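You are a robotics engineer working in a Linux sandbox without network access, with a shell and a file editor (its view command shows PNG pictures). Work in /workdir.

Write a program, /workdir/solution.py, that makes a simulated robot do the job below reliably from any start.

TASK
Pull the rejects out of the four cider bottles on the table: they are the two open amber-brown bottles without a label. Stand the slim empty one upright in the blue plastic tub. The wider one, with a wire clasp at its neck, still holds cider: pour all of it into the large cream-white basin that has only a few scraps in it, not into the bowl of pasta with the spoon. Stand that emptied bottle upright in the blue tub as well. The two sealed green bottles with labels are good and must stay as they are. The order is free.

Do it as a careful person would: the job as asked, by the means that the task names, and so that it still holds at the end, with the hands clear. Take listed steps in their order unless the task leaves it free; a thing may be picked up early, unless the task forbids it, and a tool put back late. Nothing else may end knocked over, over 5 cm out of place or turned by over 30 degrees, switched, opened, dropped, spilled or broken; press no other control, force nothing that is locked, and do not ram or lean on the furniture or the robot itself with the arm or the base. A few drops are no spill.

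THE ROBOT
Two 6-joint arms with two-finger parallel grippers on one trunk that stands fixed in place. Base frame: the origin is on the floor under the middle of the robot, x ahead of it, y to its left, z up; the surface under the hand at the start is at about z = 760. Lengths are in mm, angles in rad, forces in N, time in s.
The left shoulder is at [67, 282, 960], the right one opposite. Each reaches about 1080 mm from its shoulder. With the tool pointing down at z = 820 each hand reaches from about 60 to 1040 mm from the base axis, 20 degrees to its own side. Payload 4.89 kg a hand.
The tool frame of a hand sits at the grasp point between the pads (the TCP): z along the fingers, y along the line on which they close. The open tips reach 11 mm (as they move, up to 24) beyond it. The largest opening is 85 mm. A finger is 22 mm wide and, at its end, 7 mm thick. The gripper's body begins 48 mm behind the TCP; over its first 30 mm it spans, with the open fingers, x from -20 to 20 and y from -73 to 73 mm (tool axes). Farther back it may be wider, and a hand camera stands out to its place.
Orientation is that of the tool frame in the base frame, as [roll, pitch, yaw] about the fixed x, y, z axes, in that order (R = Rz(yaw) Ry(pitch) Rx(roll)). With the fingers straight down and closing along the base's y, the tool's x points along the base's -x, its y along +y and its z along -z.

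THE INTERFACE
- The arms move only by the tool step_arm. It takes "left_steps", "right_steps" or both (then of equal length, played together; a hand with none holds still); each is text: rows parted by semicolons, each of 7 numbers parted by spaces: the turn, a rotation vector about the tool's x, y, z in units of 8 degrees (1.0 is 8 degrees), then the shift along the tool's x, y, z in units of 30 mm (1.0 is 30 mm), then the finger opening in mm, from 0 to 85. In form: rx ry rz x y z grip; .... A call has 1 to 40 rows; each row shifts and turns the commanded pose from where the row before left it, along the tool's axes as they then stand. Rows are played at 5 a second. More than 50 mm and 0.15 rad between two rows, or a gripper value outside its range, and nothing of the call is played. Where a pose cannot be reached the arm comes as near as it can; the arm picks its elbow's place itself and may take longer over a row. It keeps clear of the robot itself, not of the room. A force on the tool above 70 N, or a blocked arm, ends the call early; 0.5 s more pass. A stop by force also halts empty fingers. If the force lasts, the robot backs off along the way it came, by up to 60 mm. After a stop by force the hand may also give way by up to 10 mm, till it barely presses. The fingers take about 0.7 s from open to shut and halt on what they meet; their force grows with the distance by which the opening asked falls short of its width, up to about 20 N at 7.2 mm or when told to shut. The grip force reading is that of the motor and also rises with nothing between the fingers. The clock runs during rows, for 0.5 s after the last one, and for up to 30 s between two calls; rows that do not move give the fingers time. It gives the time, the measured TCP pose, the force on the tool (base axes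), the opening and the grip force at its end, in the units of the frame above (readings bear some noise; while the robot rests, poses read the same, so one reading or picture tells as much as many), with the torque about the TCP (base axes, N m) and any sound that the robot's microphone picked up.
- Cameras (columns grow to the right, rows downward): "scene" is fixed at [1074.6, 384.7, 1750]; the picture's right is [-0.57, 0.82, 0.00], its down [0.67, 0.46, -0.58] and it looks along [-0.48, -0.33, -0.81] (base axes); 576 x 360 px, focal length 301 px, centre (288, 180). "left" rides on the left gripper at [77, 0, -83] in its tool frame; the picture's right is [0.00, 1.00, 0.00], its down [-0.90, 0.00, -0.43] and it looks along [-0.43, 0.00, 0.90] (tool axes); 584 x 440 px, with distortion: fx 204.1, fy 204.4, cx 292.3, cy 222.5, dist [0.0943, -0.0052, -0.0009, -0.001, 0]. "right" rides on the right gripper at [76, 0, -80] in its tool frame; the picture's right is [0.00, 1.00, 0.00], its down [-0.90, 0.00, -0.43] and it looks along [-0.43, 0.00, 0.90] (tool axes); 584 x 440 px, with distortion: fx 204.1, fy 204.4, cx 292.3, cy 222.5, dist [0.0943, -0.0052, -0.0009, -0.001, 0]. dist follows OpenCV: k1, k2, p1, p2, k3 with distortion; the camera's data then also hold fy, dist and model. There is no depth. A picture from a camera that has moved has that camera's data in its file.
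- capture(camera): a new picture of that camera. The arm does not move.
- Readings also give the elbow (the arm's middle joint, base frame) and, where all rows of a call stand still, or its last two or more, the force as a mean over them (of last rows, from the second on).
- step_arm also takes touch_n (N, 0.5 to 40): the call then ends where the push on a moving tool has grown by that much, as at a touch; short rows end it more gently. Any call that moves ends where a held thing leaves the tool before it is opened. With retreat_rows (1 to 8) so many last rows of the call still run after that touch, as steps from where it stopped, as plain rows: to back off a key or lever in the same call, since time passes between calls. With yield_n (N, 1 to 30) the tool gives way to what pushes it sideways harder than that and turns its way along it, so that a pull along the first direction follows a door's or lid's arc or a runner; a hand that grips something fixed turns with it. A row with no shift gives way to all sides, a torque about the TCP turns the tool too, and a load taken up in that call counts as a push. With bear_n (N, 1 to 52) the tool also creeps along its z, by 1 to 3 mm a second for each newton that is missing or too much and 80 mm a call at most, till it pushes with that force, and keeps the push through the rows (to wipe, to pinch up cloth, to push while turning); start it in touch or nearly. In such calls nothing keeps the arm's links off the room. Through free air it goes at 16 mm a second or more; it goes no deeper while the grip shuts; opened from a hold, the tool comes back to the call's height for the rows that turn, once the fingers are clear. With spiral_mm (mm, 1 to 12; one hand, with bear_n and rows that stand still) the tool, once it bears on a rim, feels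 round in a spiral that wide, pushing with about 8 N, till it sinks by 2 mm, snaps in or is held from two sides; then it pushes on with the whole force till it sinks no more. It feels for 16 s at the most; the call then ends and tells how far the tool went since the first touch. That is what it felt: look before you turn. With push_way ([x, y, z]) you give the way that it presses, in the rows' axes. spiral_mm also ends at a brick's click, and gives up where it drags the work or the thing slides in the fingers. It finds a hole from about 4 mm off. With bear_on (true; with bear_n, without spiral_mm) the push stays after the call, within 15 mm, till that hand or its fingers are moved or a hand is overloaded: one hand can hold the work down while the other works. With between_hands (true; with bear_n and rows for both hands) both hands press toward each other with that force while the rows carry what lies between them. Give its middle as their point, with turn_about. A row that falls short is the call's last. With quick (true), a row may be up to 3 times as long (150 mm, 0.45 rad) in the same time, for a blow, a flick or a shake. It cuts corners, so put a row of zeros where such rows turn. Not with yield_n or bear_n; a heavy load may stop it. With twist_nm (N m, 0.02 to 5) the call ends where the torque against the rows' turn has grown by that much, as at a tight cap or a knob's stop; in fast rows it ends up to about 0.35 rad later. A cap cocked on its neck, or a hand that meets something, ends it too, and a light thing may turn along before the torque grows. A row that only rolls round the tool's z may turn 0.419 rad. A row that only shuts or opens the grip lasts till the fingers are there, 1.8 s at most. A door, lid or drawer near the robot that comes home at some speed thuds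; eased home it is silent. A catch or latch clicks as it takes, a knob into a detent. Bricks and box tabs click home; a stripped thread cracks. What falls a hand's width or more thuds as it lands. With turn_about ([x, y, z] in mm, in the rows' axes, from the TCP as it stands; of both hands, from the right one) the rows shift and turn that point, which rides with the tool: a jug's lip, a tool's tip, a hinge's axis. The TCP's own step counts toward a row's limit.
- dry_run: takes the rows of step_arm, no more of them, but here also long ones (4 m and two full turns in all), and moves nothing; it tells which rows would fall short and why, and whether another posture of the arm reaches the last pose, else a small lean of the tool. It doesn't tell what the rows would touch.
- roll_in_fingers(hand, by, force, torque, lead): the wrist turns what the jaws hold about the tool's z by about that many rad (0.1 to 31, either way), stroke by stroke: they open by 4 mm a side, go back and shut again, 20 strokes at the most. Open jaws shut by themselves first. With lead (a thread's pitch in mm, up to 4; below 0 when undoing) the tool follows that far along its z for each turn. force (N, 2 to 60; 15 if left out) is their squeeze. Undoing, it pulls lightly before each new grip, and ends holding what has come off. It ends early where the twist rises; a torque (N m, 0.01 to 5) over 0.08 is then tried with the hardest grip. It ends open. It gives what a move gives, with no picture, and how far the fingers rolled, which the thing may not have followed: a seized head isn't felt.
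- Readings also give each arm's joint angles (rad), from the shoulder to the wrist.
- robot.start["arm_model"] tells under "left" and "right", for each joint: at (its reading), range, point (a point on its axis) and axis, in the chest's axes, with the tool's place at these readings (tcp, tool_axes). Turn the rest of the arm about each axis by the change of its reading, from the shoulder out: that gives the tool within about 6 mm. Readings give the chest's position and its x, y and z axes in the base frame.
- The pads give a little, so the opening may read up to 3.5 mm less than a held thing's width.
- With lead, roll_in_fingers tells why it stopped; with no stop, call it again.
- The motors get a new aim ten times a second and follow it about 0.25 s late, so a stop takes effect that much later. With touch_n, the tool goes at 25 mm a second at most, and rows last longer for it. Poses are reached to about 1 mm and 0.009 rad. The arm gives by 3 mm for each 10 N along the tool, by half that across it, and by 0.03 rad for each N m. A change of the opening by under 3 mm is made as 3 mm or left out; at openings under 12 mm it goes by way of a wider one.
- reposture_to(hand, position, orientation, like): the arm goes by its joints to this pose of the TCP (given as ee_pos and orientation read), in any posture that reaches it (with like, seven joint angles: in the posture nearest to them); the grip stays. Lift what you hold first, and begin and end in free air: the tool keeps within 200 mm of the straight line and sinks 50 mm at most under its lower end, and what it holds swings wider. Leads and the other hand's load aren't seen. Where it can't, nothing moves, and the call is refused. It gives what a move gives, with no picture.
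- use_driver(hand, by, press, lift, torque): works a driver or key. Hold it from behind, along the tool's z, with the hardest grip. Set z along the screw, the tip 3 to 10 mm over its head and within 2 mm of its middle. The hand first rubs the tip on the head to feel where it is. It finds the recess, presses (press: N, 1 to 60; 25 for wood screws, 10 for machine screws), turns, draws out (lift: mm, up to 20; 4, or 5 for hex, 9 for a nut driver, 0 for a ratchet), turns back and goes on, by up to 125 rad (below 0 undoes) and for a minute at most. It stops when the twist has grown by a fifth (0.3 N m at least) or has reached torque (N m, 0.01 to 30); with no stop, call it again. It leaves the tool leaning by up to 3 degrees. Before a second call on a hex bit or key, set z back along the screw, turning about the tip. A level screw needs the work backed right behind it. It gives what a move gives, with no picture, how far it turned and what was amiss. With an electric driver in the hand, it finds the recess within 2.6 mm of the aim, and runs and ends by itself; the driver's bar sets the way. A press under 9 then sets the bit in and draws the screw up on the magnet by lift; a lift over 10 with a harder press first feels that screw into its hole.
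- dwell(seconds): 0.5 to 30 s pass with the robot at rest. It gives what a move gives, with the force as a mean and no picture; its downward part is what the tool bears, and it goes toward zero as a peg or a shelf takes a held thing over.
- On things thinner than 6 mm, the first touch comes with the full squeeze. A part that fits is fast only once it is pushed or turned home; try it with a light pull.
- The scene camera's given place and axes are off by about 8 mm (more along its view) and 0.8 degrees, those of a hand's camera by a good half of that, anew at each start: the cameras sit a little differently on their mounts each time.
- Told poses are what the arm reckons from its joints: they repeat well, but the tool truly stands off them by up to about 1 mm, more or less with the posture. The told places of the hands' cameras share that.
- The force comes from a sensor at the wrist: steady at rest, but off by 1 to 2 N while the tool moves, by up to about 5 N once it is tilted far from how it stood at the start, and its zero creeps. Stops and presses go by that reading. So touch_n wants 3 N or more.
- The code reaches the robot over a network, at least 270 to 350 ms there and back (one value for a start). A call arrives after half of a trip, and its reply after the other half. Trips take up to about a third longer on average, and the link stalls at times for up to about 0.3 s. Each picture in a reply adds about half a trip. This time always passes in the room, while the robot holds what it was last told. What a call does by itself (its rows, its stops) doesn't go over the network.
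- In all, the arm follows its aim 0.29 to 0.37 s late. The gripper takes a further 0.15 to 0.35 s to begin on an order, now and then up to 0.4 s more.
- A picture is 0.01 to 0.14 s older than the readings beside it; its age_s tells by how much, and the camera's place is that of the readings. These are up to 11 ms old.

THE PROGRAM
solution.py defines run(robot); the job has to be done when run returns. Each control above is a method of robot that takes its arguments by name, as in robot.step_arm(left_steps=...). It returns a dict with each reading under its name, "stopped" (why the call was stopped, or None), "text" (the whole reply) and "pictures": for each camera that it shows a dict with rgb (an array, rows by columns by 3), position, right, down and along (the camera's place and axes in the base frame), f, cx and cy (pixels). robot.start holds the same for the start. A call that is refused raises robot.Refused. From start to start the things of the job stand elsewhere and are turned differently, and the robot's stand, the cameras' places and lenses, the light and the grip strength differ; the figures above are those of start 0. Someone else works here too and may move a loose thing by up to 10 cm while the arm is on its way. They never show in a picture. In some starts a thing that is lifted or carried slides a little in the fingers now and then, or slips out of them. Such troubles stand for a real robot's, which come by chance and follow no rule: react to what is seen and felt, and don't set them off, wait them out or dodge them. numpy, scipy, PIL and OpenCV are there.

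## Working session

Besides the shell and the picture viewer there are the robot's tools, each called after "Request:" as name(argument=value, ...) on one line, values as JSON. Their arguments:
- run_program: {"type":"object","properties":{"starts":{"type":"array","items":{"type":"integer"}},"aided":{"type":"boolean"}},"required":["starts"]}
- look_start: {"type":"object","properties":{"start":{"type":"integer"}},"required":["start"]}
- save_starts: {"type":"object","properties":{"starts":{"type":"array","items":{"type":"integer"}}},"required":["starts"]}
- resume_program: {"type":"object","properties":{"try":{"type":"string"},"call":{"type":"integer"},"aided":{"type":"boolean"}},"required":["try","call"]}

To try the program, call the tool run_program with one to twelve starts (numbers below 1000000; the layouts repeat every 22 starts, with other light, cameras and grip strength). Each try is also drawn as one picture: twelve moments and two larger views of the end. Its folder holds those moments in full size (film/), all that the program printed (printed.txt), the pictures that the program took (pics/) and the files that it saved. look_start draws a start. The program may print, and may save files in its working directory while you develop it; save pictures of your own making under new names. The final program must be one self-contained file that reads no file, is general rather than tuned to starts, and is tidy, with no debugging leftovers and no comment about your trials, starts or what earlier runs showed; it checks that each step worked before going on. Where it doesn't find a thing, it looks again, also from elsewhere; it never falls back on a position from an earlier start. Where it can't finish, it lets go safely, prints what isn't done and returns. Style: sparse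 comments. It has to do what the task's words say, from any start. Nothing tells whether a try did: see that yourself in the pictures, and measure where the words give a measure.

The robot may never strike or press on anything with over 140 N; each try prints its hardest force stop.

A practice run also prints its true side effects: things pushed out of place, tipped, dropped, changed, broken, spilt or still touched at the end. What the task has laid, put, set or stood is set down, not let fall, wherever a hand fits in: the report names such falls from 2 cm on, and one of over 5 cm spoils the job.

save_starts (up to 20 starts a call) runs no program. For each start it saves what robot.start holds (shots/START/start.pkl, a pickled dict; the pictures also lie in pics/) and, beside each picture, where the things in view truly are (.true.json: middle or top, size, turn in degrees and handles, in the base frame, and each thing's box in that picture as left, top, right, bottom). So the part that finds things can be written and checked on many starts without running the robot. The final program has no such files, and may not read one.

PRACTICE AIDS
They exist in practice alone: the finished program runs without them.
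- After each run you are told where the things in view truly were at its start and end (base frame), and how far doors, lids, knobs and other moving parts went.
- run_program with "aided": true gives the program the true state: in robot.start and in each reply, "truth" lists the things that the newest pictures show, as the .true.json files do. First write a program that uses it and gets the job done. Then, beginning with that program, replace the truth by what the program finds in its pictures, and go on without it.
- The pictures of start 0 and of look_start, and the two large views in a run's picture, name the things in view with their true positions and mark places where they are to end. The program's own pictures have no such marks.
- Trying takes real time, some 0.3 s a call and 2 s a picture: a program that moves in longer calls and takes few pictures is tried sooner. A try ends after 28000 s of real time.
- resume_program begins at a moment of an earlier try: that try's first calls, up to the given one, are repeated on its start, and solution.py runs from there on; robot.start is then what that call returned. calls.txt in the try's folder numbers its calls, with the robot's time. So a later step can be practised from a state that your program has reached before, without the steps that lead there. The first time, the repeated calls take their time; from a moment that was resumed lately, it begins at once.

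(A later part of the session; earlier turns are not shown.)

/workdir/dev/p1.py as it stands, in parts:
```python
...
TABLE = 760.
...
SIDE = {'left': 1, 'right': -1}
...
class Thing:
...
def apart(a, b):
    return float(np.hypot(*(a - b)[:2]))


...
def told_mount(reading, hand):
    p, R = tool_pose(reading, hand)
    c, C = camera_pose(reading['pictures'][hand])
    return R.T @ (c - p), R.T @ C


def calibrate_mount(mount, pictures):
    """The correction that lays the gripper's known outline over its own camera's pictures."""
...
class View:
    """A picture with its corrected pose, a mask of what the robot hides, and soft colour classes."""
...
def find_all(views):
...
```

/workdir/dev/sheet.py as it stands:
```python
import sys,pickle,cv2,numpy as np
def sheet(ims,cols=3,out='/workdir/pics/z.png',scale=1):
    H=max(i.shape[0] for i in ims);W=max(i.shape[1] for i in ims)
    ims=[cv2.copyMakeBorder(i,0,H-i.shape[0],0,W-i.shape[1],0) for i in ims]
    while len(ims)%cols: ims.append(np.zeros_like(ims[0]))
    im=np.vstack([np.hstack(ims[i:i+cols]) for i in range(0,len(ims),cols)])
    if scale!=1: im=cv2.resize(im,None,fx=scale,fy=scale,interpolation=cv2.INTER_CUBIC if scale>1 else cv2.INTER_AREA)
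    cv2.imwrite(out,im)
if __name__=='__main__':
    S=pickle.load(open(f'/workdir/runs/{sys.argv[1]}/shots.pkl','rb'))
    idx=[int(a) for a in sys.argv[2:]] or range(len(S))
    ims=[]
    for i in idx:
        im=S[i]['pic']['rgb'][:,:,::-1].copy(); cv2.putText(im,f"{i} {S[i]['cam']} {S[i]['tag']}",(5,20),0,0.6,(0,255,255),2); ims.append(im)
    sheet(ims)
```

Request:
run_program(starts=[22,23,24,25,26,27,29,32,33,35,36,37], aided=true)

```text
start 22: the program ran to its end; ended at 17 s after 9 calls; force stops 0; side effects: none; picture: runs/007_start22/film.png
truly, at the start (base frame, mm): empty bottle middle [913.0, 71.0, 879.0], turned 111.0 degrees; washing up bowl middle [619.0, 110.0, 807.0], turned 61.0 degrees; table cider bottle middle [944.0, 338.0, 885.0], turned -90.0 degrees; pomace basin middle [588.0, -270.0, 811.0], turned 177.0 degrees; cider bottle middle [847.0, 201.0, 908.0], turned 77.0 degrees; cider bottle middle [846.0, -48.0, 908.0], turned 114.0 degrees; table fork middle [591.0, 388.0, 768.0], turned -85.0 degrees
truly, at the end (base frame, mm): empty bottle middle [913.0, 71.0, 879.0], turned 111.0 degrees; washing up bowl middle [619.0, 110.0, 807.0], turned 61.0 degrees; table cider bottle middle [944.0, 338.0, 885.0], turned -90.0 degrees; pomace basin middle [588.0, -270.0, 811.0], turned 177.0 degrees; cider bottle middle [847.0, 201.0, 908.0], turned 77.0 degrees; cider bottle middle [846.0, -48.0, 908.0], turned 114.0 degrees
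right 2.5 [-0.2  0.   0. ] None [0.134, 0.072, 0.0, 1.454, 2.128, 1.651, 0.11]
right 6.9 [ 0.   0.1 -1.5] None [-0.915, 0.103, 0.0, 1.114, 0.974, 1.161, -0.93]
left 12.2 None
left 15.6 [-0.3  0.4 -0.4] None [0.574, 0.49, 0.0, 0.85, -0.941, -1.909, 0.281]
real 65.2427077293396

start 23: the program ran to its end; ended at 16 s after 9 calls; force stops 0; side effects: none; picture: runs/007_start23/film.png
truly, at the start (base frame, mm): empty bottle middle [896.0, -8.0, 879.0], turned 114.0 degrees; washing up bowl middle [609.0, 49.0, 808.0], turned -16.0 degrees; table cider bottle middle [944.0, 288.0, 885.0], turned -90.0 degrees; pomace basin middle [614.0, -297.0, 811.0], turned 0.0 degrees; cider bottle middle [857.0, 144.0, 908.0], turned 74.0 degrees; cider bottle middle [923.0, -115.0, 908.0], turned -85.0 degrees; table fork middle [591.0, 338.0, 768.0], turned -85.0 degrees; check place mat middle [637.0, 134.0, 762.0], its own corners [[489.0, 362.0, 762.0], [494.0, -80.0, 762.0], [780.0, -85.0, 762.0], [775.0, 352.0, 762.0]], 100% lying open; table cider bottle wire bail middle [944.0, 288.0, 1013.0], turned to 0.0 degrees (shut 0.0, open 105.0)
truly, at the end (base frame, mm): empty bottle middle [896.0, -8.0, 879.0], turned 114.0 degrees; washing up bowl middle [609.0, 49.0, 808.0], turned -16.0 degrees; table cider bottle middle [944.0, 288.0, 885.0], turned -90.0 degrees; pomace basin middle [614.0, -297.0, 811.0], turned 0.0 degrees; cider bottle middle [857.0, 144.0, 908.0], turned 74.0 degrees; cider bottle middle [923.0, -115.0, 908.0], turned -85.0 degrees
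truly, parts that move: table cider bottle wire bail turns from 0 (shut) to 105 (open) degrees: 0 at the start, 0 to 0 on the way, 0 at the end
right 2.4 [0.4 0.1 0.5] None [0.133, 0.072, 0.0, 1.452, 2.128, 1.644, 0.11]
right 6.7 [-1.2  0.3  0.4] None [-0.913, 0.103, 0.0, 1.11, 0.969, 1.168, -0.927]
left 11.9 None
left 15.1 [ 1.1 -0.1 -0.7] None [0.576, 0.499, 0.0, 0.838, -0.949, -1.916, 0.288]
real 62.16557192802429

start 24: the program ran to its end; ended at 16 s after 9 calls; force stops 0; side effects: none; picture: runs/007_start24/film.png
truly, at the start (base frame, mm): empty bottle middle [901.0, -7.0, 879.0], turned -18.0 degrees; washing up bowl middle [709.0, 103.0, 807.0], turned 79.0 degrees; table cider bottle middle [994.0, 338.0, 885.0], turned -90.0 degrees; pomace basin middle [631.0, -304.0, 811.0], turned 8.0 degrees; cider bottle middle [919.0, 164.0, 908.0], turned -35.0 degrees; cider bottle middle [970.0, -100.0, 908.0], turned -90.0 degrees; table fork middle [641.0, 388.0, 768.0], turned -85.0 degrees; check place mat middle [686.0, 184.0, 762.0], its own corners [[539.0, 412.0, 762.0], [544.0, -30.0, 762.0], [829.0, -35.0, 763.0], [825.0, 402.0, 762.0]], 100% lying open
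truly, at the end (base frame, mm): empty bottle middle [901.0, -7.0, 879.0], turned -18.0 degrees; washing up bowl middle [709.0, 103.0, 807.0], turned 79.0 degrees; table cider bottle middle [994.0, 338.0, 885.0], turned -90.0 degrees; pomace basin middle [631.0, -304.0, 811.0], turned 8.0 degrees; cider bottle middle [919.0, 164.0, 908.0], turned -35.0 degrees; cider bottle middle [970.0, -100.0, 908.0], turned -90.0 degrees
right 2.4 [ 0.2  0.  -0.1] None [0.134, 0.07, 0.0, 1.456, 2.133, 1.648, 0.11]
right 6.8 [-1.  -0.2  0.2] None [-0.913, 0.103, 0.0, 1.11, 0.97, 1.168, -0.92]
left 12.0 None
left 15.3 [-1.2 -0.6 -2.1] None [0.579, 0.496, 0.0, 0.845, -0.948, -1.92, 0.281]
real 62.43826246261597

start 25: the program ran to its end; ended at 17 s after 9 calls; force stops 0; side effects: none; picture: runs/007_start25/film.png
truly, at the start (base frame, mm): empty bottle middle [866.0, -36.0, 879.0], turned -171.0 degrees; washing up bowl middle [594.0, 58.0, 807.0], turned 83.0 degrees; table cider bottle middle [944.0, 288.0, 885.0], turned -90.0 degrees; pomace basin middle [603.0, -283.0, 811.0], turned 171.0 degrees; cider bottle middle [884.0, 141.0, 908.0], turned 59.0 degrees; cider bottle middle [920.0, -150.0, 908.0], turned -90.0 degrees; table cider bottle wire bail middle [944.0, 288.0, 1013.0], turned to 0.0 degrees (shut 0.0, open 105.0); table fork middle [591.0, 338.0, 768.0], turned -85.0 degrees; check place mat middle [636.0, 133.0, 761.0], its own corners [[489.0, 363.0, 762.0], [491.0, -80.0, 762.0], [777.0, -90.0, 763.0], [775.0, 352.0, 762.0]], 100% lying open; side plate middle [614.0, 458.0, 770.0], turned 123.0 degrees; serving spoon middle [860.0, 376.0, 825.0], turned 6.0 degrees; table cider bottle stopper middle [830.0, 280.0,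 771.0], turned -90.0 degrees
truly, at the end (base frame, mm): empty bottle middle [866.0, -36.0, 879.0], turned -171.0 degrees; washing up bowl middle [594.0, 58.0, 807.0], turned 83.0 degrees; table cider bottle middle [944.0, 288.0, 885.0], turned -90.0 degrees; pomace basin middle [603.0, -283.0, 811.0], turned 171.0 degrees; cider bottle middle [884.0, 141.0, 908.0], turned 59.0 degrees; cider bottle middle [920.0, -150.0, 908.0], turned -90.0 degrees
truly, parts that move: table cider bottle wire bail turns from 0 (shut) to 105 (open) degrees: 0 at the start, 0 to 0 on the way, 0 at the end
right 2.5 [-0.3  0.1  0.4] None [0.134, 0.072, 0.0, 1.454, 2.128, 1.649, 0.112]
right 6.9 [ 0.   0.4 -0.2] None [-0.911, 0.101, 0.0, 1.114, 0.977, 1.166, -0.925]
left 12.2 None
left 15.8 [ 0.2  0.1 -0.3] None [0.576, 0.497, 0.0, 0.838, -0.953, -1.913, 0.281]
real 63.77780103683472

start 26: the program ran to its end; ended at 17 s after 9 calls; force stops 0; side effects: none; picture: runs/007_start26/film.png
truly, at the start (base frame, mm): empty bottle middle [876.0, 83.0, 879.0], turned 53.0 degrees; washing up bowl middle [609.0, 152.0, 808.0], turned -179.0 degrees; table cider bottle middle [944.0, 338.0, 885.0], turned -90.0 degrees; pomace basin middle [620.0, -246.0, 811.0], turned -80.0 degrees; cider bottle middle [899.0, 226.0, 908.0], turned -114.0 degrees; cider bottle middle [920.0, -100.0, 908.0], turned -90.0 degrees
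truly, at the end (base frame, mm): empty bottle middle [876.0, 83.0, 879.0], turned 53.0 degrees; washing up bowl middle [609.0, 152.0, 808.0], turned -179.0 degrees; table cider bottle middle [944.0, 338.0, 885.0], turned -90.0 degrees; pomace basin middle [620.0, -246.0, 811.0], turned -80.0 degrees; cider bottle middle [899.0, 226.0, 908.0], turned -114.0 degrees; cider bottle middle [920.0, -100.0, 908.0], turned -90.0 degrees
right 3.1 [0.1 0.1 0.5] None [0.133, 0.072, 0.0, 1.45, 2.126, 1.646, 0.108]
right 7.4 [-2.2  0.5 -0.5] None [-0.916, 0.099, 0.0, 1.115, 0.97, 1.162, -0.927]
left 12.5 None
left 15.7 [-0.3  0.5 -0.2] None [0.576, 0.49, 0.0, 0.85, -0.939, -1.916, 0.279]
real 58.34894156455994

start 27: the program ran to its end; ended at 16 s after 9 calls; force stops 0; side effects: none; picture: runs/007_start27/film.png
truly, at the start (base frame, mm): empty bottle middle [875.0, -48.0, 879.0], turned 99.0 degrees; washing up bowl middle [588.0, 91.0, 807.0], turned 66.0 degrees; table cider bottle middle [944.0, 288.0, 885.0], turned -90.0 degrees; pomace basin middle [624.0, -353.0, 811.0], turned 179.0 degrees; cider bottle middle [851.0, 174.0, 908.0], turned -107.0 degrees; cider bottle middle [920.0, -150.0, 908.0], turned -90.0 degrees; check place mat middle [636.0, 133.0, 762.0], its own corners [[489.0, 362.0, 762.0], [491.0, -79.0, 762.0], [777.0, -90.0, 763.0], [775.0, 352.0, 762.0]], 100% lying open; table fork middle [591.0, 338.0, 768.0], turned -85.0 degrees; table cider bottle wire bail middle [944.0, 288.0, 1013.0], turned to 0.0 degrees (shut 0.0, open 105.0)
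truly, at the end (base frame, mm): empty bottle middle [875.0, -48.0, 879.0], turned 99.0 degrees; washing up bowl middle [588.0, 91.0, 807.0], turned 66.0 degrees; table cider bottle middle [944.0, 288.0, 885.0], turned -90.0 degrees; pomace basin middle [624.0, -353.0, 811.0], turned 179.0 degrees; cider bottle middle [851.0, 174.0, 908.0], turned -107.0 degrees; cider bottle middle [920.0, -150.0, 908.0], turned -90.0 degrees
truly, parts that move: table cider bottle wire bail turns from 0 (shut) to 105 (open) degrees: 0 at the start, 0 to 0 on the way, 0 at the end
right 2.4 [0.8 0.2 0.2] None [0.134, 0.072, 0.0, 1.454, 2.131, 1.648, 0.11]
right 6.7 [-0.6 -0.3  0.2] None [-0.915, 0.105, 0.0, 1.108, 0.97, 1.166, -0.927]
left 12.0 None
left 15.2 [ 0.7 -0.2 -0.3] None [0.576, 0.501, 0.0, 0.833, -0.956, -1.913, 0.283]
real 56.42788028717041

start 29: the program ran to its end; ended at 16 s after 9 calls; force stops 0; side effects: none; picture: runs/007_start29/film.png
truly, at the start (base frame, mm): empty bottle middle [875.0, 91.0, 879.0], turned -96.0 degrees; washing up bowl middle [629.0, 118.0, 807.0], turned 85.0 degrees; table cider bottle middle [944.0, 338.0, 885.0], turned -90.0 degrees; pomace basin middle [610.0, -210.0, 811.0], turned -90.0 degrees; cider bottle middle [838.0, 225.0, 908.0], turned 75.0 degrees; cider bottle middle [949.0, -63.0, 908.0], turned 164.0 degrees; table fork middle [591.0, 388.0, 768.0], turned -85.0 degrees; table cider bottle wire bail middle [944.0, 338.0, 1013.0], turned to 0.0 degrees (shut 0.0, open 105.0); check place mat middle [636.0, 183.0, 761.0], its own corners [[489.0, 413.0, 762.0], [491.0, -29.0, 762.0], [777.0, -39.0, 763.0], [775.0, 402.0, 762.0]], 100% lying open; side plate middle [614.0, 508.0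, 770.0], turned 123.0 degrees; serving spoon middle [860.0, 426.0, 825.0], turned 6.0 degrees
truly, at the end (base frame, mm): empty bottle middle [875.0, 91.0, 879.0], turned -96.0 degrees; washing up bowl middle [629.0, 118.0, 807.0], turned 85.0 degrees; table cider bottle middle [944.0, 338.0, 885.0], turned -90.0 degrees; pomace basin middle [610.0, -210.0, 811.0], turned -90.0 degrees; cider bottle middle [838.0, 225.0, 908.0], turned 75.0 degrees; cider bottle middle [949.0, -63.0, 908.0], turned 164.0 degrees
truly, parts that move: table cider bottle wire bail turns from 0 (shut) to 105 (open) degrees: 0 at the start, 0 to 0 on the way, 0 at the end
right 2.5 [-0.4  0.5  0.2] None [0.134, 0.07, 0.0, 1.457, 2.135, 1.648, 0.108]
right 6.7 [ 0.1 -0.1 -0.3] None [-0.911, 0.108, 0.0, 1.103, 0.967, 1.168, -0.922]
left 11.9 None
left 15.1 [-0.2 -0.5  0.4] None [0.574, 0.496, 0.0, 0.84, -0.953, -1.906, 0.281]
real 61.45899534225464

start 32: the program ran to its end; ended at 16 s after 9 calls; force stops 0; side effects: none; picture: runs/007_start32/film.png
truly, at the start (base frame, mm): empty bottle middle [833.0, 33.0, 879.0], turned -11.0 degrees; washing up bowl middle [613.0, 137.0, 808.0], turned -5.0 degrees; table cider bottle middle [1072.0, 450.0, 885.0], turned -92.0 degrees; pomace basin middle [639.0, -323.0, 811.0], turned -14.0 degrees; cider bottle middle [910.0, 120.0, 908.0], turned -90.0 degrees; cider bottle middle [859.0, -109.0, 908.0], turned -174.0 degrees; table fork middle [591.0, 338.0, 768.0], turned -85.0 degrees; check place mat middle [636.0, 133.0, 761.0], its own corners [[489.0, 363.0, 762.0], [491.0, -79.0, 762.0], [777.0, -89.0, 763.0], [775.0, 353.0, 762.0]], 100% lying open; side plate middle [614.0, 458.0, 770.0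], turned 123.0 degrees
truly, at the end (base frame, mm): empty bottle middle [833.0, 33.0, 879.0], turned -11.0 degrees; washing up bowl middle [613.0, 137.0, 808.0], turned -5.0 degrees; table cider bottle middle [1072.0, 450.0, 885.0], turned -92.0 degrees; pomace basin middle [639.0, -323.0, 811.0], turned -14.0 degrees; cider bottle middle [910.0, 120.0, 908.0], turned -90.0 degrees; cider bottle middle [859.0, -109.0, 908.0], turned -174.0 degrees
right 2.5 [-0.1  0.3 -0.5] None [0.133, 0.07, 0.0, 1.457, 2.135, 1.641, 0.108]
right 6.8 [-1.8  0.3  1.9] None [-0.915, 0.101, 0.0, 1.107, 0.965, 1.168, -0.92]
left 12.0 None
left 15.3 [ 0.8 -0.2  0. ] None [0.574, 0.499, 0.0, 0.834, -0.955, -1.911, 0.286]
real 63.61221718788147

start 33: the program ran to its end; ended at 16 s after 9 calls; force stops 0; side effects: none; picture: runs/007_start33/film.png
truly, at the start (base frame, mm): empty bottle middle [966.0, 32.0, 879.0], turned -174.0 degrees; washing up bowl middle [645.0, 161.0, 808.0], turned -8.0 degrees; table cider bottle middle [994.0, 288.0, 885.0], turned -90.0 degrees; pomace basin middle [679.0, -288.0, 811.0], turned 99.0 degrees; cider bottle middle [948.0, 144.0, 908.0], turned -23.0 degrees; cider bottle middle [979.0, -108.0, 908.0], turned 25.0 degrees; table fork middle [641.0, 338.0, 768.0], turned -85.0 degrees; table cider bottle wire bail middle [994.0, 288.0, 1013.0], turned to 0.0 degrees (shut 0.0, open 105.0); side plate middle [664.0, 458.0, 770.0], turned 123.0 degrees; check place mat middle [686.0, 133.0, 762.0], its own corners [[539.0, 362.0, 762.0], [541.0, -79.0, 762.0], [827.0, -90.0, 763.0], [825.0, 352.0, 762.0]], 100% lying open; serving spoon middle [910.0, 376.0, 825.0], turned 6.0 degrees; table cider bottle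 stopper middle [880.0, 280.0, 771.0], turned -90.0 degrees
truly, at the end (base frame, mm): empty bottle middle [966.0, 32.0, 879.0], turned -174.0 degrees; washing up bowl middle [645.0, 161.0, 808.0], turned -8.0 degrees; table cider bottle middle [994.0, 288.0, 885.0], turned -90.0 degrees; pomace basin middle [679.0, -288.0, 811.0], turned 99.0 degrees; cider bottle middle [948.0, 144.0, 908.0], turned -23.0 degrees; cider bottle middle [979.0, -108.0, 908.0], turned 25.0 degrees
truly, parts that move: table cider bottle wire bail turns from 0 (shut) to 105 (open) degrees: 0 at the start, 0 to 0 on the way, 0 at the end
right 2.4 [-0.1  0.8  0.1] None [0.134, 0.07, 0.0, 1.456, 2.133, 1.644, 0.11]
right 6.6 [-1.1 -0.2  1. ] None [-0.915, 0.103, 0.0, 1.108, 0.97, 1.166, -0.929]
left 11.8 None
left 15.0 [ 0.6 -0.3  0.1] None [0.578, 0.497, 0.0, 0.84, -0.948, -1.918, 0.283]
real 56.42062950134277

start 35: the program ran to its end; ended at 17 s after 9 calls; force stops 0; side effects: none; picture: runs/007_start35/film.png
truly, at the start (base frame, mm): empty bottle middle [879.0, -1.0, 879.0], turned -174.0 degrees; washing up bowl middle [648.0, 79.0, 807.0], turned -78.0 degrees; table cider bottle middle [1106.0, 463.0, 885.0], turned -162.0 degrees; pomace basin middle [659.0, -246.0, 811.0], turned 5.0 degrees; cider bottle middle [928.0, 108.0, 908.0], turned -10.0 degrees; cider bottle middle [900.0, -120.0, 908.0], turned -171.0 degrees; table fork middle [641.0, 338.0, 768.0], turned -85.0 degrees
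truly, at the end (base frame, mm): empty bottle middle [879.0, -1.0, 879.0], turned -174.0 degrees; washing up bowl middle [648.0, 79.0, 807.0], turned -78.0 degrees; table cider bottle middle [1106.0, 463.0, 885.0], turned -162.0 degrees; pomace basin middle [659.0, -246.0, 811.0], turned 5.0 degrees; cider bottle middle [928.0, 108.0, 908.0], turned -10.0 degrees; cider bottle middle [900.0, -120.0, 908.0], turned -171.0 degrees
right 2.6 [ 0.  -0.6 -0.5] None [0.131, 0.07, 0.0, 1.456, 2.129, 1.644, 0.105]
right 7.0 [-1.5  1.2  0.1] None [-0.915, 0.098, 0.0, 1.115, 0.974, 1.164, -0.923]
left 12.3 None
left 15.6 [-0.5  0.3 -0.4] None [0.574, 0.494, 0.0, 0.845, -0.948, -1.911, 0.281]
real 64.70510530471802

start 36: the program ran to its end; ended at 17 s after 9 calls; force stops 0; side effects: none; picture: runs/007_start36/film.png
truly, at the start (base frame, mm): empty bottle middle [890.0, -59.0, 879.0], turned 142.0 degrees; washing up bowl middle [590.0, 9.0, 807.0], turned 95.0 degrees; table cider bottle middle [1055.0, 408.0, 885.0], turned 74.0 degrees; pomace basin middle [599.0, -398.0, 811.0], turned -31.0 degrees; cider bottle middle [880.0, 119.0, 908.0], turned 11.0 degrees; cider bottle middle [920.0, -200.0, 908.0], turned -90.0 degrees; table fork middle [591.0, 288.0, 768.0], turned -85.0 degrees; check place mat middle [636.0, 83.0, 761.0], its own corners [[489.0, 313.0, 762.0], [491.0, -129.0, 762.0], [777.0, -140.0, 763.0], [775.0, 302.0, 762.0]], 100% lying open
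truly, at the end (base frame, mm): empty bottle middle [890.0, -59.0, 879.0], turned 142.0 degrees; washing up bowl middle [590.0, 9.0, 807.0], turned 95.0 degrees; table cider bottle middle [1055.0, 408.0, 885.0], turned 74.0 degrees; pomace basin middle [599.0, -398.0, 811.0], turned -31.0 degrees; cider bottle middle [880.0, 119.0, 908.0], turned 11.0 degrees; cider bottle middle [920.0, -200.0, 908.0], turned -90.0 degrees; check place mat middle [636.0, 83.0, 761.0], its own corners [[489.0, 313.0, 762.0], [491.0, -129.0, 762.0], [777.0, -140.0, 763.0], [775.0, 302.0, 762.0]], 100% lying open
right 2.6 [0.3 0.4 0.4] None [0.136, 0.073, 0.0, 1.45, 2.126, 1.651, 0.112]
right 7.0 [ 0.4 -0.1 -2.9] None [-0.913, 0.106, 0.0, 1.115, 0.972, 1.162, -0.927]
left 12.3 None
left 15.7 [-0.5 -0.7 -0.1] None [0.576, 0.492, 0.0, 0.845, -0.946, -1.909, 0.283]
real 62.301066160202026

start 37: the program ran to its end; ended at 16 s after 9 calls; force stops 0; side effects: none; picture: runs/007_start37/film.png
truly, at the start (base frame, mm): empty bottle middle [852.0, 8.0, 879.0], turned 40.0 degrees; washing up bowl middle [651.0, 122.0, 807.0], turned 87.0 degrees; table cider bottle middle [944.0, 338.0, 885.0], turned -90.0 degrees; pomace basin middle [605.0, -187.0, 811.0], turned -2.0 degrees; cider bottle middle [831.0, 160.0, 908.0], turned 89.0 degrees; cider bottle middle [920.0, -100.0, 908.0], turned -90.0 degrees; table cider bottle wire bail middle [944.0, 338.0, 1013.0], turned to 0.0 degrees (shut 0.0, open 105.0); table fork middle [591.0, 388.0, 768.0], turned -85.0 degrees; check place mat middle [636.0, 184.0, 762.0], its own corners [[489.0, 412.0, 762.0], [494.0, -30.0, 762.0], [779.0, -34.0, 763.0], [775.0, 402.0, 762.0]], 100% lying open
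truly, at the end (base frame, mm): empty bottle middle [852.0, 8.0, 879.0], turned 40.0 degrees; washing up bowl middle [651.0, 122.0, 807.0], turned 87.0 degrees; table cider bottle middle [944.0, 338.0, 885.0], turned -90.0 degrees; pomace basin middle [605.0, -187.0, 811.0], turned -2.0 degrees; cider bottle middle [831.0, 160.0, 908.0], turned 89.0 degrees; cider bottle middle [920.0, -100.0, 908.0], turned -90.0 degrees
truly, parts that move: table cider bottle wire bail turns from 0 (shut) to 105 (open) degrees: 0 at the start, 0 to 0 on the way, 0 at the end
right 2.5 [-0.3  0.   0.9] None [0.133, 0.07, 0.0, 1.452, 2.128, 1.646, 0.108]
right 6.7 [-0.2 -0.3 -1. ] None [-0.915, 0.101, 0.0, 1.115, 0.976, 1.162, -0.925]
left 11.8 None
left 15.1 [-0.4 -0.1 -1.3] None [0.578, 0.494, 0.0, 0.846, -0.944, -1.916, 0.278]
real 55.860432386398315
```

Request:
run_program(starts=[38,39,18,19,20,21], aided=true)

```text
start 38: the program ran to its end; ended at 17 s after 9 calls; force stops 0; side effects: none; picture: runs/008_start38/film.png
truly, at the start (base frame, mm): empty bottle middle [915.0, -51.0, 879.0], turned 164.0 degrees; washing up bowl middle [620.0, 10.0, 807.0], turned 168.0 degrees; table cider bottle middle [1077.0, 398.0, 885.0], turned -152.0 degrees; pomace basin middle [637.0, -447.0, 811.0], turned -176.0 degrees; cider bottle middle [867.0, 132.0, 908.0], turned 91.0 degrees; cider bottle middle [920.0, -200.0, 908.0], turned -90.0 degrees; table fork middle [591.0, 288.0, 768.0], turned -85.0 degrees; check place mat middle [636.0, 84.0, 762.0], its own corners [[489.0, 312.0, 762.0], [493.0, -130.0, 762.0], [778.0, -135.0, 763.0], [775.0, 301.0, 762.0]], 100% lying open
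truly, at the end (base frame, mm): empty bottle middle [915.0, -51.0, 879.0], turned 164.0 degrees; washing up bowl middle [620.0, 10.0, 807.0], turned 168.0 degrees; table cider bottle middle [1077.0, 398.0, 885.0], turned -152.0 degrees; pomace basin middle [637.0, -447.0, 811.0], turned -176.0 degrees; cider bottle middle [867.0, 132.0, 908.0], turned 91.0 degrees; cider bottle middle [920.0, -200.0, 908.0], turned -90.0 degrees; check place mat middle [636.0, 84.0, 762.0], its own corners [[489.0, 312.0, 762.0], [493.0, -130.0, 762.0], [778.0, -135.0, 763.0], [775.0, 301.0, 762.0]], 100% lying open
right 2.5 [-0.2  0.6  0. ] None [0.134, 0.07, 0.0, 1.456, 2.131, 1.648, 0.108]
right 7.0 [-2.1  0.2  0.1] None [-0.916, 0.099, 0.0, 1.114, 0.97, 1.164, -0.923]
left 12.2 None
left 15.6 [-0.2 -0.1  0.3] None [0.574, 0.496, 0.0, 0.838, -0.955, -1.909, 0.276]
real 51.54464077949524

start 39: the program ran to its end; ended at 16 s after 9 calls; force stops 0; side effects: none; picture: runs/008_start39/film.png
truly, at the start (base frame, mm): empty bottle middle [886.0, -13.0, 879.0], turned 146.0 degrees; washing up bowl middle [652.0, 96.0, 807.0], turned 6.0 degrees; table cider bottle middle [944.0, 288.0, 885.0], turned -90.0 degrees; pomace basin middle [633.0, -332.0, 811.0], turned 23.0 degrees; cider bottle middle [899.0, 110.0, 908.0], turned 46.0 degrees; cider bottle middle [860.0, -119.0, 908.0], turned 1.0 degrees; table fork middle [591.0, 338.0, 768.0], turned -85.0 degrees
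truly, at the end (base frame, mm): empty bottle middle [886.0, -13.0, 879.0], turned 146.0 degrees; washing up bowl middle [652.0, 96.0, 807.0], turned 6.0 degrees; table cider bottle middle [944.0, 288.0, 885.0], turned -90.0 degrees; pomace basin middle [633.0, -332.0, 811.0], turned 23.0 degrees; cider bottle middle [899.0, 110.0, 908.0], turned 46.0 degrees; cider bottle middle [860.0, -119.0, 908.0], turned 1.0 degrees
right 2.5 [-0.2  0.3  0.5] None [0.134, 0.07, 0.0, 1.456, 2.133, 1.649, 0.11]
right 6.8 [-0.5  0.  -0.9] None [-0.913, 0.103, 0.0, 1.114, 0.972, 1.166, -0.927]
left 11.9 None
left 15.1 [-1.6  0.1  0.4] None [0.576, 0.494, 0.0, 0.841, -0.955, -1.908, 0.281]
real 45.925331830978394

start 18: the program ran to its end; ended at 16 s after 9 calls; force stops 0; side effects: none; picture: runs/008_start18/film.png
truly, at the start (base frame, mm): empty bottle middle [892.0, -14.0, 879.0], turned 42.0 degrees; washing up bowl middle [648.0, 52.0, 807.0], turned -80.0 degrees; table cider bottle middle [944.0, 238.0, 885.0], turned -90.0 degrees; pomace basin middle [658.0, -280.0, 811.0], turned -2.0 degrees; cider bottle middle [871.0, 109.0, 908.0], turned -137.0 degrees; cider bottle middle [870.0, -163.0, 908.0], turned -11.0 degrees; table fork middle [591.0, 288.0, 768.0], turned -85.0 degrees; check place mat middle [636.0, 84.0, 762.0], its own corners [[489.0, 312.0, 762.0], [493.0, -130.0, 762.0], [779.0, -135.0, 763.0], [775.0, 301.0, 762.0]], 100% lying open
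truly, at the end (base frame, mm): empty bottle middle [892.0, -14.0, 879.0], turned 42.0 degrees; washing up bowl middle [648.0, 52.0, 807.0], turned -80.0 degrees; table cider bottle middle [944.0, 238.0, 885.0], turned -90.0 degrees; pomace basin middle [658.0, -280.0, 811.0], turned -2.0 degrees; cider bottle middle [871.0, 109.0, 908.0], turned -137.0 degrees; cider bottle middle [870.0, -163.0, 908.0], turned -11.0 degrees; check place mat middle [636.0, 84.0, 762.0], its own corners [[489.0, 312.0, 762.0], [493.0, -130.0, 762.0], [779.0, -135.0, 763.0], [775.0, 301.0, 762.0]], 100% lying open
right 2.5 [-0.5  0.  -0.5] None [0.134, 0.068, 0.0, 1.461, 2.138, 1.648, 0.108]
right 6.8 [-0.7  0.6  0.4] None [-0.913, 0.103, 0.0, 1.11, 0.972, 1.168, -0.923]
left 12.0 None
left 15.3 [-0.4 -0.7  1. ] None [0.574, 0.492, 0.0, 0.841, -0.949, -1.906, 0.279]
real 47.1854465007782

start 19: the program ran to its end; ended at 16 s after 9 calls; force stops 0; side effects: none; picture: runs/008_start19/film.png
truly, at the start (base frame, mm): empty bottle middle [929.0, -47.0, 879.0], turned 140.0 degrees; washing up bowl middle [746.0, 43.0, 808.0], turned 91.0 degrees; table cider bottle middle [994.0, 288.0, 885.0], turned -90.0 degrees; pomace basin middle [647.0, -413.0, 811.0], turned 150.0 degrees; cider bottle middle [952.0, 147.0, 908.0], turned -165.0 degrees; cider bottle middle [970.0, -150.0, 908.0], turned -90.0 degrees; check place mat middle [691.0, 132.0, 762.0], its own corners [[543.0, 359.0, 762.0], [550.0, -83.0, 762.0], [836.0, -83.0, 763.0], [829.0, 349.0, 762.0]], 100% lying open; table fork middle [643.0, 337.0, 768.0], turned -85.0 degrees
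truly, at the end (base frame, mm): empty bottle middle [929.0, -47.0, 879.0], turned 140.0 degrees; washing up bowl middle [746.0, 43.0, 808.0], turned 91.0 degrees; table cider bottle middle [994.0, 288.0, 885.0], turned -90.0 degrees; pomace basin middle [647.0, -413.0, 811.0], turned 150.0 degrees; cider bottle middle [952.0, 147.0, 908.0], turned -165.0 degrees; cider bottle middle [970.0, -150.0, 908.0], turned -90.0 degrees
right 2.4 [-0.1  1.   0.4] None [0.136, 0.073, 0.0, 1.45, 2.126, 1.651, 0.11]
right 6.7 [ 0.6 -0.8 -1.8] None [-0.915, 0.105, 0.0, 1.115, 0.976, 1.161, -0.927]
left 12.0 None
left 15.2 [ 1.1  0.3 -1. ] None [0.574, 0.497, 0.0, 0.84, -0.949, -1.913, 0.278]
real 37.6225950717926

start 20: the program ran to its end; ended at 17 s after 9 calls; force stops 0; side effects: none; picture: runs/008_start20/film.png
truly, at the start (base frame, mm): empty bottle middle [951.0, 26.0, 879.0], turned -69.0 degrees; washing up bowl middle [647.0, 132.0, 807.0], turned 84.0 degrees; table cider bottle middle [994.0, 288.0, 885.0], turned -90.0 degrees; pomace basin middle [650.0, -238.0, 811.0], turned 93.0 degrees; cider bottle middle [923.0, 172.0, 908.0], turned 180.0 degrees; cider bottle middle [920.0, -111.0, 908.0], turned -170.0 degrees
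truly, at the end (base frame, mm): empty bottle middle [951.0, 26.0, 879.0], turned -69.0 degrees; washing up bowl middle [647.0, 132.0, 807.0], turned 84.0 degrees; table cider bottle middle [994.0, 288.0, 885.0], turned -90.0 degrees; pomace basin middle [650.0, -238.0, 811.0], turned 93.0 degrees; cider bottle middle [923.0, 172.0, 908.0], turned 180.0 degrees; cider bottle middle [920.0, -111.0, 908.0], turned -170.0 degrees
right 2.5 [ 0.1 -0.1  0.3] None [0.133, 0.072, 0.0, 1.454, 2.131, 1.646, 0.105]
right 6.8 [-1.9  0.9 -1.3] None [-0.916, 0.101, 0.0, 1.117, 0.969, 1.162, -0.925]
left 12.1 None
left 15.4 [-0.6 -0.3 -0.5] None [0.576, 0.494, 0.0, 0.845, -0.946, -1.911, 0.278]
real 43.24431371688843

start 21: the program ran to its end; ended at 17 s after 9 calls; force stops 0; side effects: none; picture: runs/008_start21/film.png
truly, at the start (base frame, mm): empty bottle middle [950.0, 14.0, 879.0], turned -103.0 degrees; washing up bowl middle [679.0, 57.0, 807.0], turned 7.0 degrees; table cider bottle middle [994.0, 338.0, 885.0], turned -90.0 degrees; pomace basin middle [662.0, -248.0, 811.0], turned 89.0 degrees; cider bottle middle [912.0, 186.0, 908.0], turned 116.0 degrees; cider bottle middle [970.0, -100.0, 908.0], turned -90.0 degrees
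truly, at the end (base frame, mm): empty bottle middle [950.0, 14.0, 879.0], turned -103.0 degrees; washing up bowl middle [679.0, 57.0, 807.0], turned 7.0 degrees; table cider bottle middle [994.0, 338.0, 885.0], turned -90.0 degrees; pomace basin middle [662.0, -248.0, 811.0], turned 89.0 degrees; cider bottle middle [912.0, 186.0, 908.0], turned 116.0 degrees; cider bottle middle [970.0, -100.0, 908.0], turned -90.0 degrees
right 2.5 [-0.4 -0.3  0.1] None [0.133, 0.07, 0.0, 1.456, 2.131, 1.646, 0.108]
right 7.1 [-0.3  0.8 -0.2] None [-0.913, 0.105, 0.0, 1.11, 0.969, 1.164, -0.925]
left 12.6 None
left 16.1 [ 1.2 -0.2 -0.2] None [0.574, 0.496, 0.0, 0.843, -0.944, -1.909, 0.283]
real 34.73104524612427
```

```bash
cd /workdir; ls runs; cat > dev/t_sheet.py <<'E'
import pickle,sys,glob,cv2
from sheet import sheet
ims=[]
for s in sys.argv[1:]:
    D=pickle.load(open(sorted(glob.glob(f'/workdir/runs/00[678]_start{s}/shots.pkl'))[-1],'rb'))
    for sh in D['shots']:
        if sh['tag']=='b' and sh['cam']=='left': continue
        im=sh['pic']['rgb'][:,:,::-1].copy(); cv2.putText(im,f"{s} {sh['cam']} {sh['tag']}",(5,20),0,0.6,(0,255,255),2); ims.append(im)
sheet(ims,4,scale=.85)
E
cd dev; python3 t_sheet.py 8 12 9 6
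```

```text
003_start0
004_start0
005_start0
006_start12
006_start6
006_start8
006_start9
007_start22
007_start23
007_start24
007_start25
007_start26
007_start27
007_start29
007_start32
007_start33
007_start35
007_start36
007_start37
008_start18
008_start19
008_start20
008_start21
008_start38
008_start39
```

View /workdir/pics/z.png

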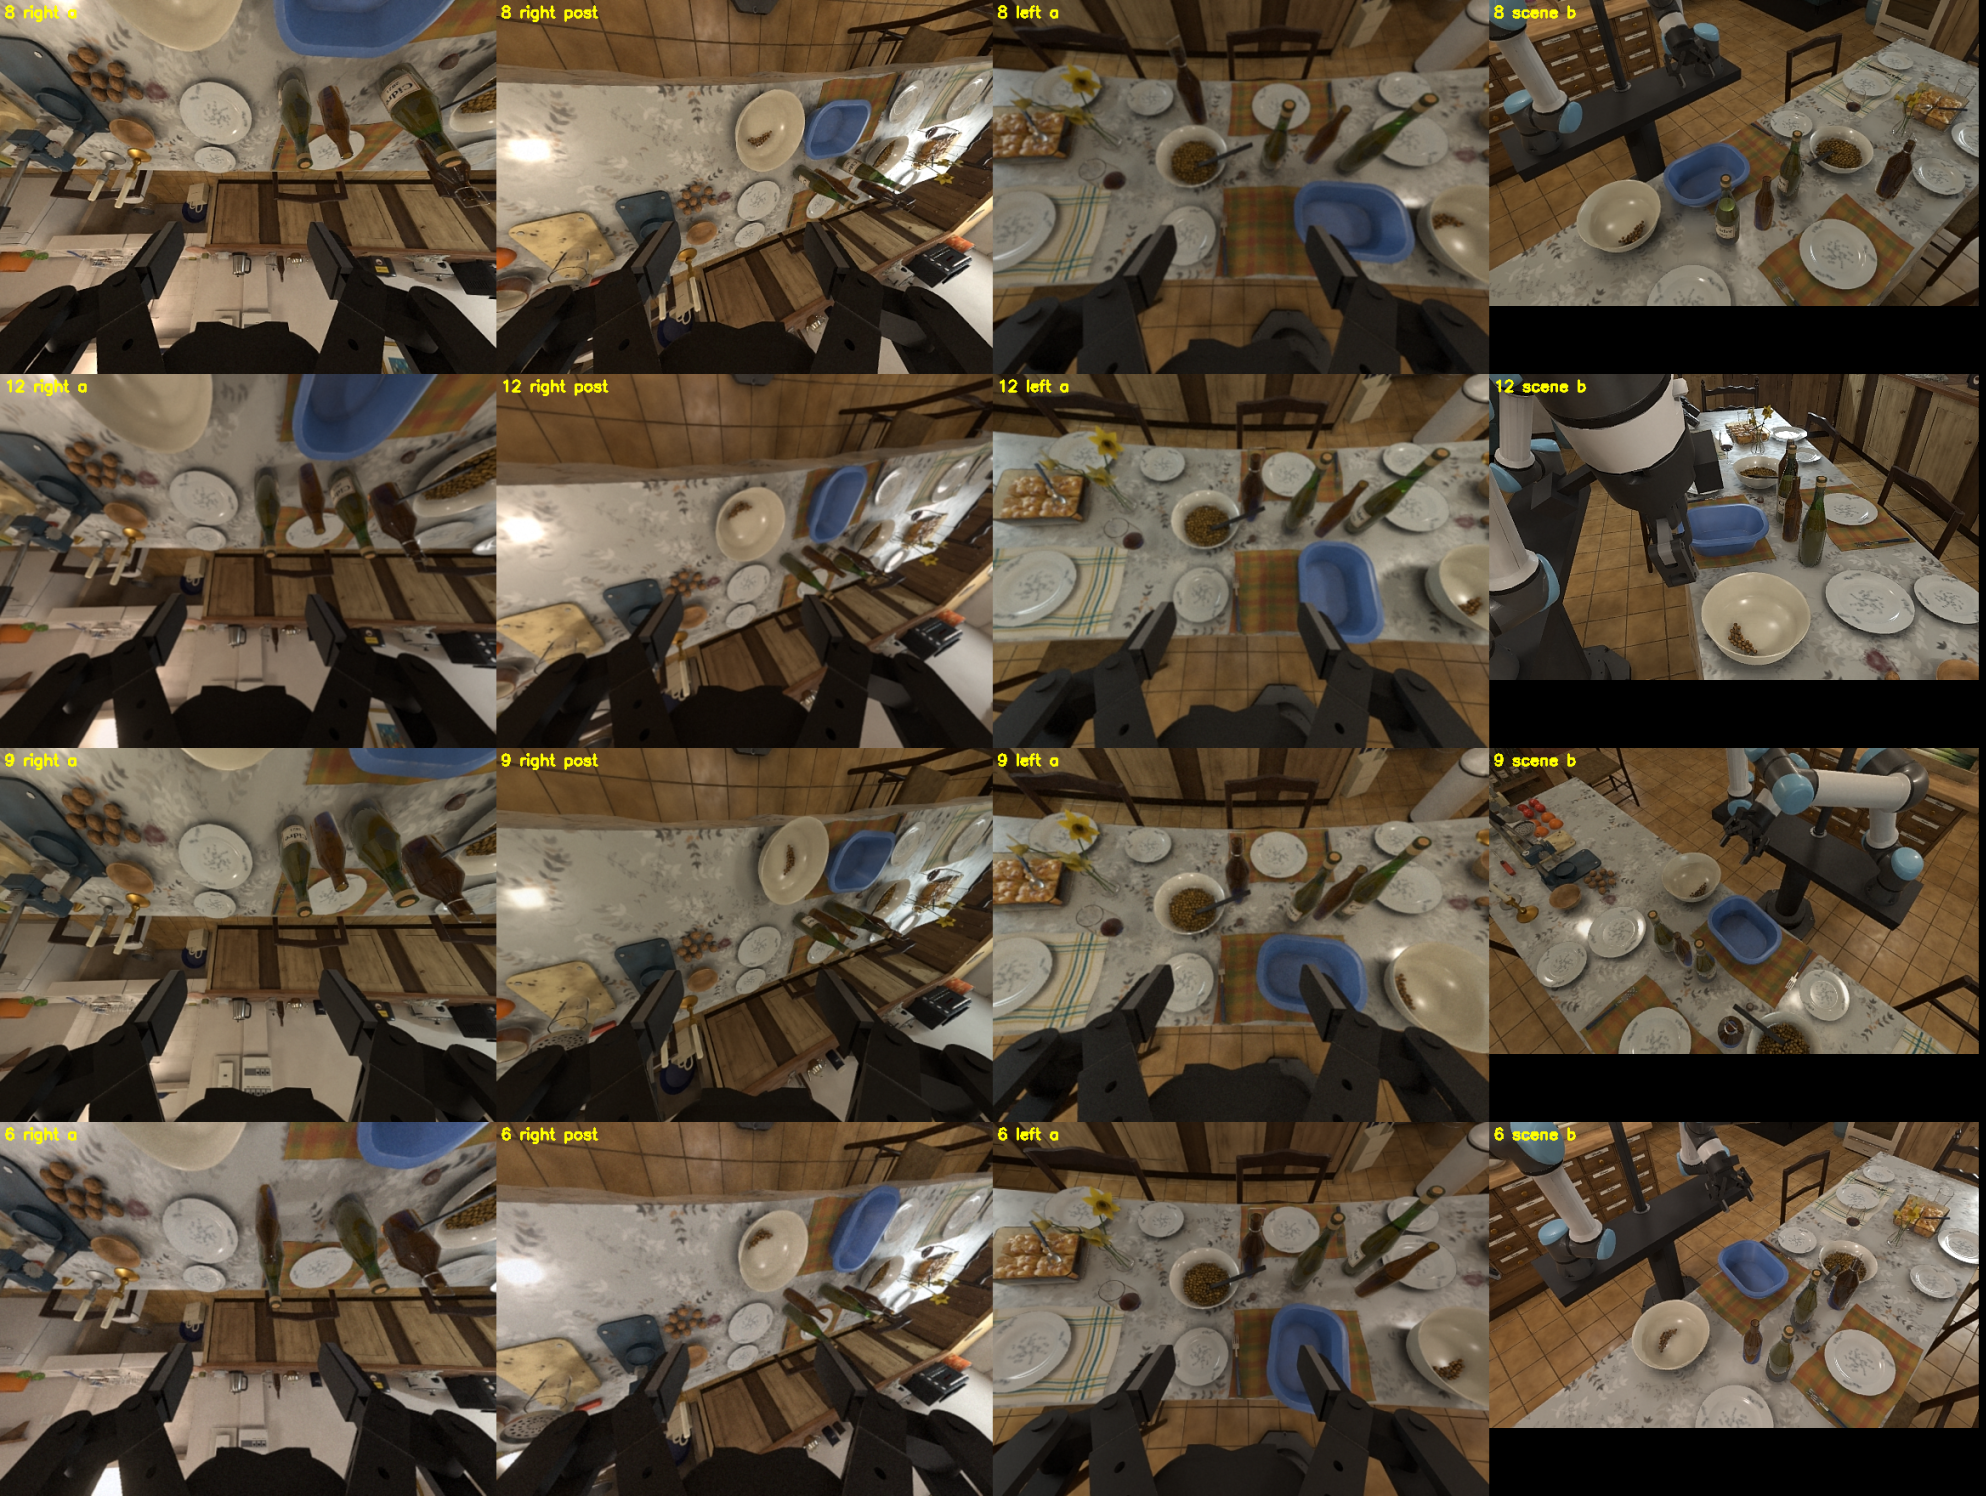

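```bash
cd /workdir/dev; cat > load.py <<'E'
import pickle,glob,re,os,time,sys
DATA=pickle.load(open('/workdir/dev/data.pkl','rb'))
def truth_of(s):
    T={}
    for k,xy,yaw in DATA[s%22]['truth']:
        if k=='green': k='green 2' if 'green 1' in T else 'green 1'
        T[k]=Thing(k.split()[0],np.array([*xy,TABLE]),yaw)
    return T
def surveys():
    fx=pickle.load(open('fx.pkl','rb')) if os.path.exists('fx.pkl') else {}
    out=[]
    for f in glob.glob('/workdir/runs/00[678]_start*/shots.pkl'):
        s=int(re.search(r'start(\d+)',f)[1]); D=pickle.load(open(f,'rb')); st=D['start']
        M={h:told_mount(st,h) for h in SIDE}
        P={h:[st['pictures'][h]]+[x['pic'] for x in D['shots'] if x['cam']==h] for h in SIDE}
        if s not in fx: fx[s]={h:calibrate_mount(M[h],P[h]) for h in SIDE}
        out.append(dict(s=s,M=M,P=P,F=fx[s],scene=D['shots'][-1],truth=truth_of(s)))
    pickle.dump(fx,open('fx.pkl','wb'))
    return sorted(out,key=lambda d:d['s']%22)
def views_of(d): return [View(p,d['F'][h],d['M'][h]) for h in SIDE for p in d['P'][h]]
def report(T,truth):
    o=''
    for k,t in T.items():
        c=[x for x in truth.values() if x.kind==t.kind]
        if c:
            x=min(c,key=lambda x:apart(x.foot,t.foot)); e=t.foot-x.foot
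            o+=f" {k[:2]}({e[0]:+.0f},{e[1]:+.0f}"+(f",{(t.yaw-x.yaw+90)%180-90:+.0f}°" if k=='tub' else '')+f" {t.score:.2f})"
        else: o+=f" {k[:2]}[{t.foot[0]:.0f},{t.foot[1]:.0f}"+(f",{t.yaw:.0f}°" if k=='spoon' else '')+f" {t.score:.2f}]"
    return o
E
cat > t_all.py <<'E'
exec(open('p1.py').read()+open('p2.py').read()+open('load.py').read())
from multiprocessing import Pool
def f(d):
    cv2.setNumThreads(1)
    t=time.time(); T=find_all(views_of(d)); return f"{d['s']:2d} {time.time()-t:.0f}s"+report(T,d['truth']),T
S=surveys()
with Pool(2) as p:
    R=[]
    for o,T in p.imap(f,S): print(o,flush=True); R.append({k:(t.kind,t.foot,t.yaw,t.score) for k,t in T.items()})
pickle.dump(R,open('found.pkl','wb'))
E
OMP_NUM_THREADS=1 OPENBLAS_NUM_THREADS=1 python3 t_all.py
```

```text
Still running in the background as job /tmp/bash_jobs.1000/cfe3b98187b4 (pid 2515).
```

```bash
cat /tmp/bash_jobs.1000/cfe3b98187b4/stdout /tmp/bash_jobs.1000/cfe3b98187b4/stderr; ps aux --sort=-%cpu | head -5; ls -la /workdir/dev/fx.pkl
```

```text
USER       PID %CPU %MEM    VSZ   RSS TTY      STAT START   TIME COMMAND
root         1  0.3  0.3  65720 13400 ?        S<Ll 09:12   0:20 /process_api --firecracker-init --addr 0.0.0.0:2024 --max-ws-buffer-size 32768 --block-local-connections --log-vsock-port 5002 --control-vsock-port 5001 --listen-vsock-port 2024 --tcp-readiness-only --auth-required
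root      1268  0.3  0.0      0     0 ?        I    09:44   0:13 [kdamond.0]
-rw-r--r-- 1 agent agent 3081 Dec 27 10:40 /workdir/dev/fx.pkl
```

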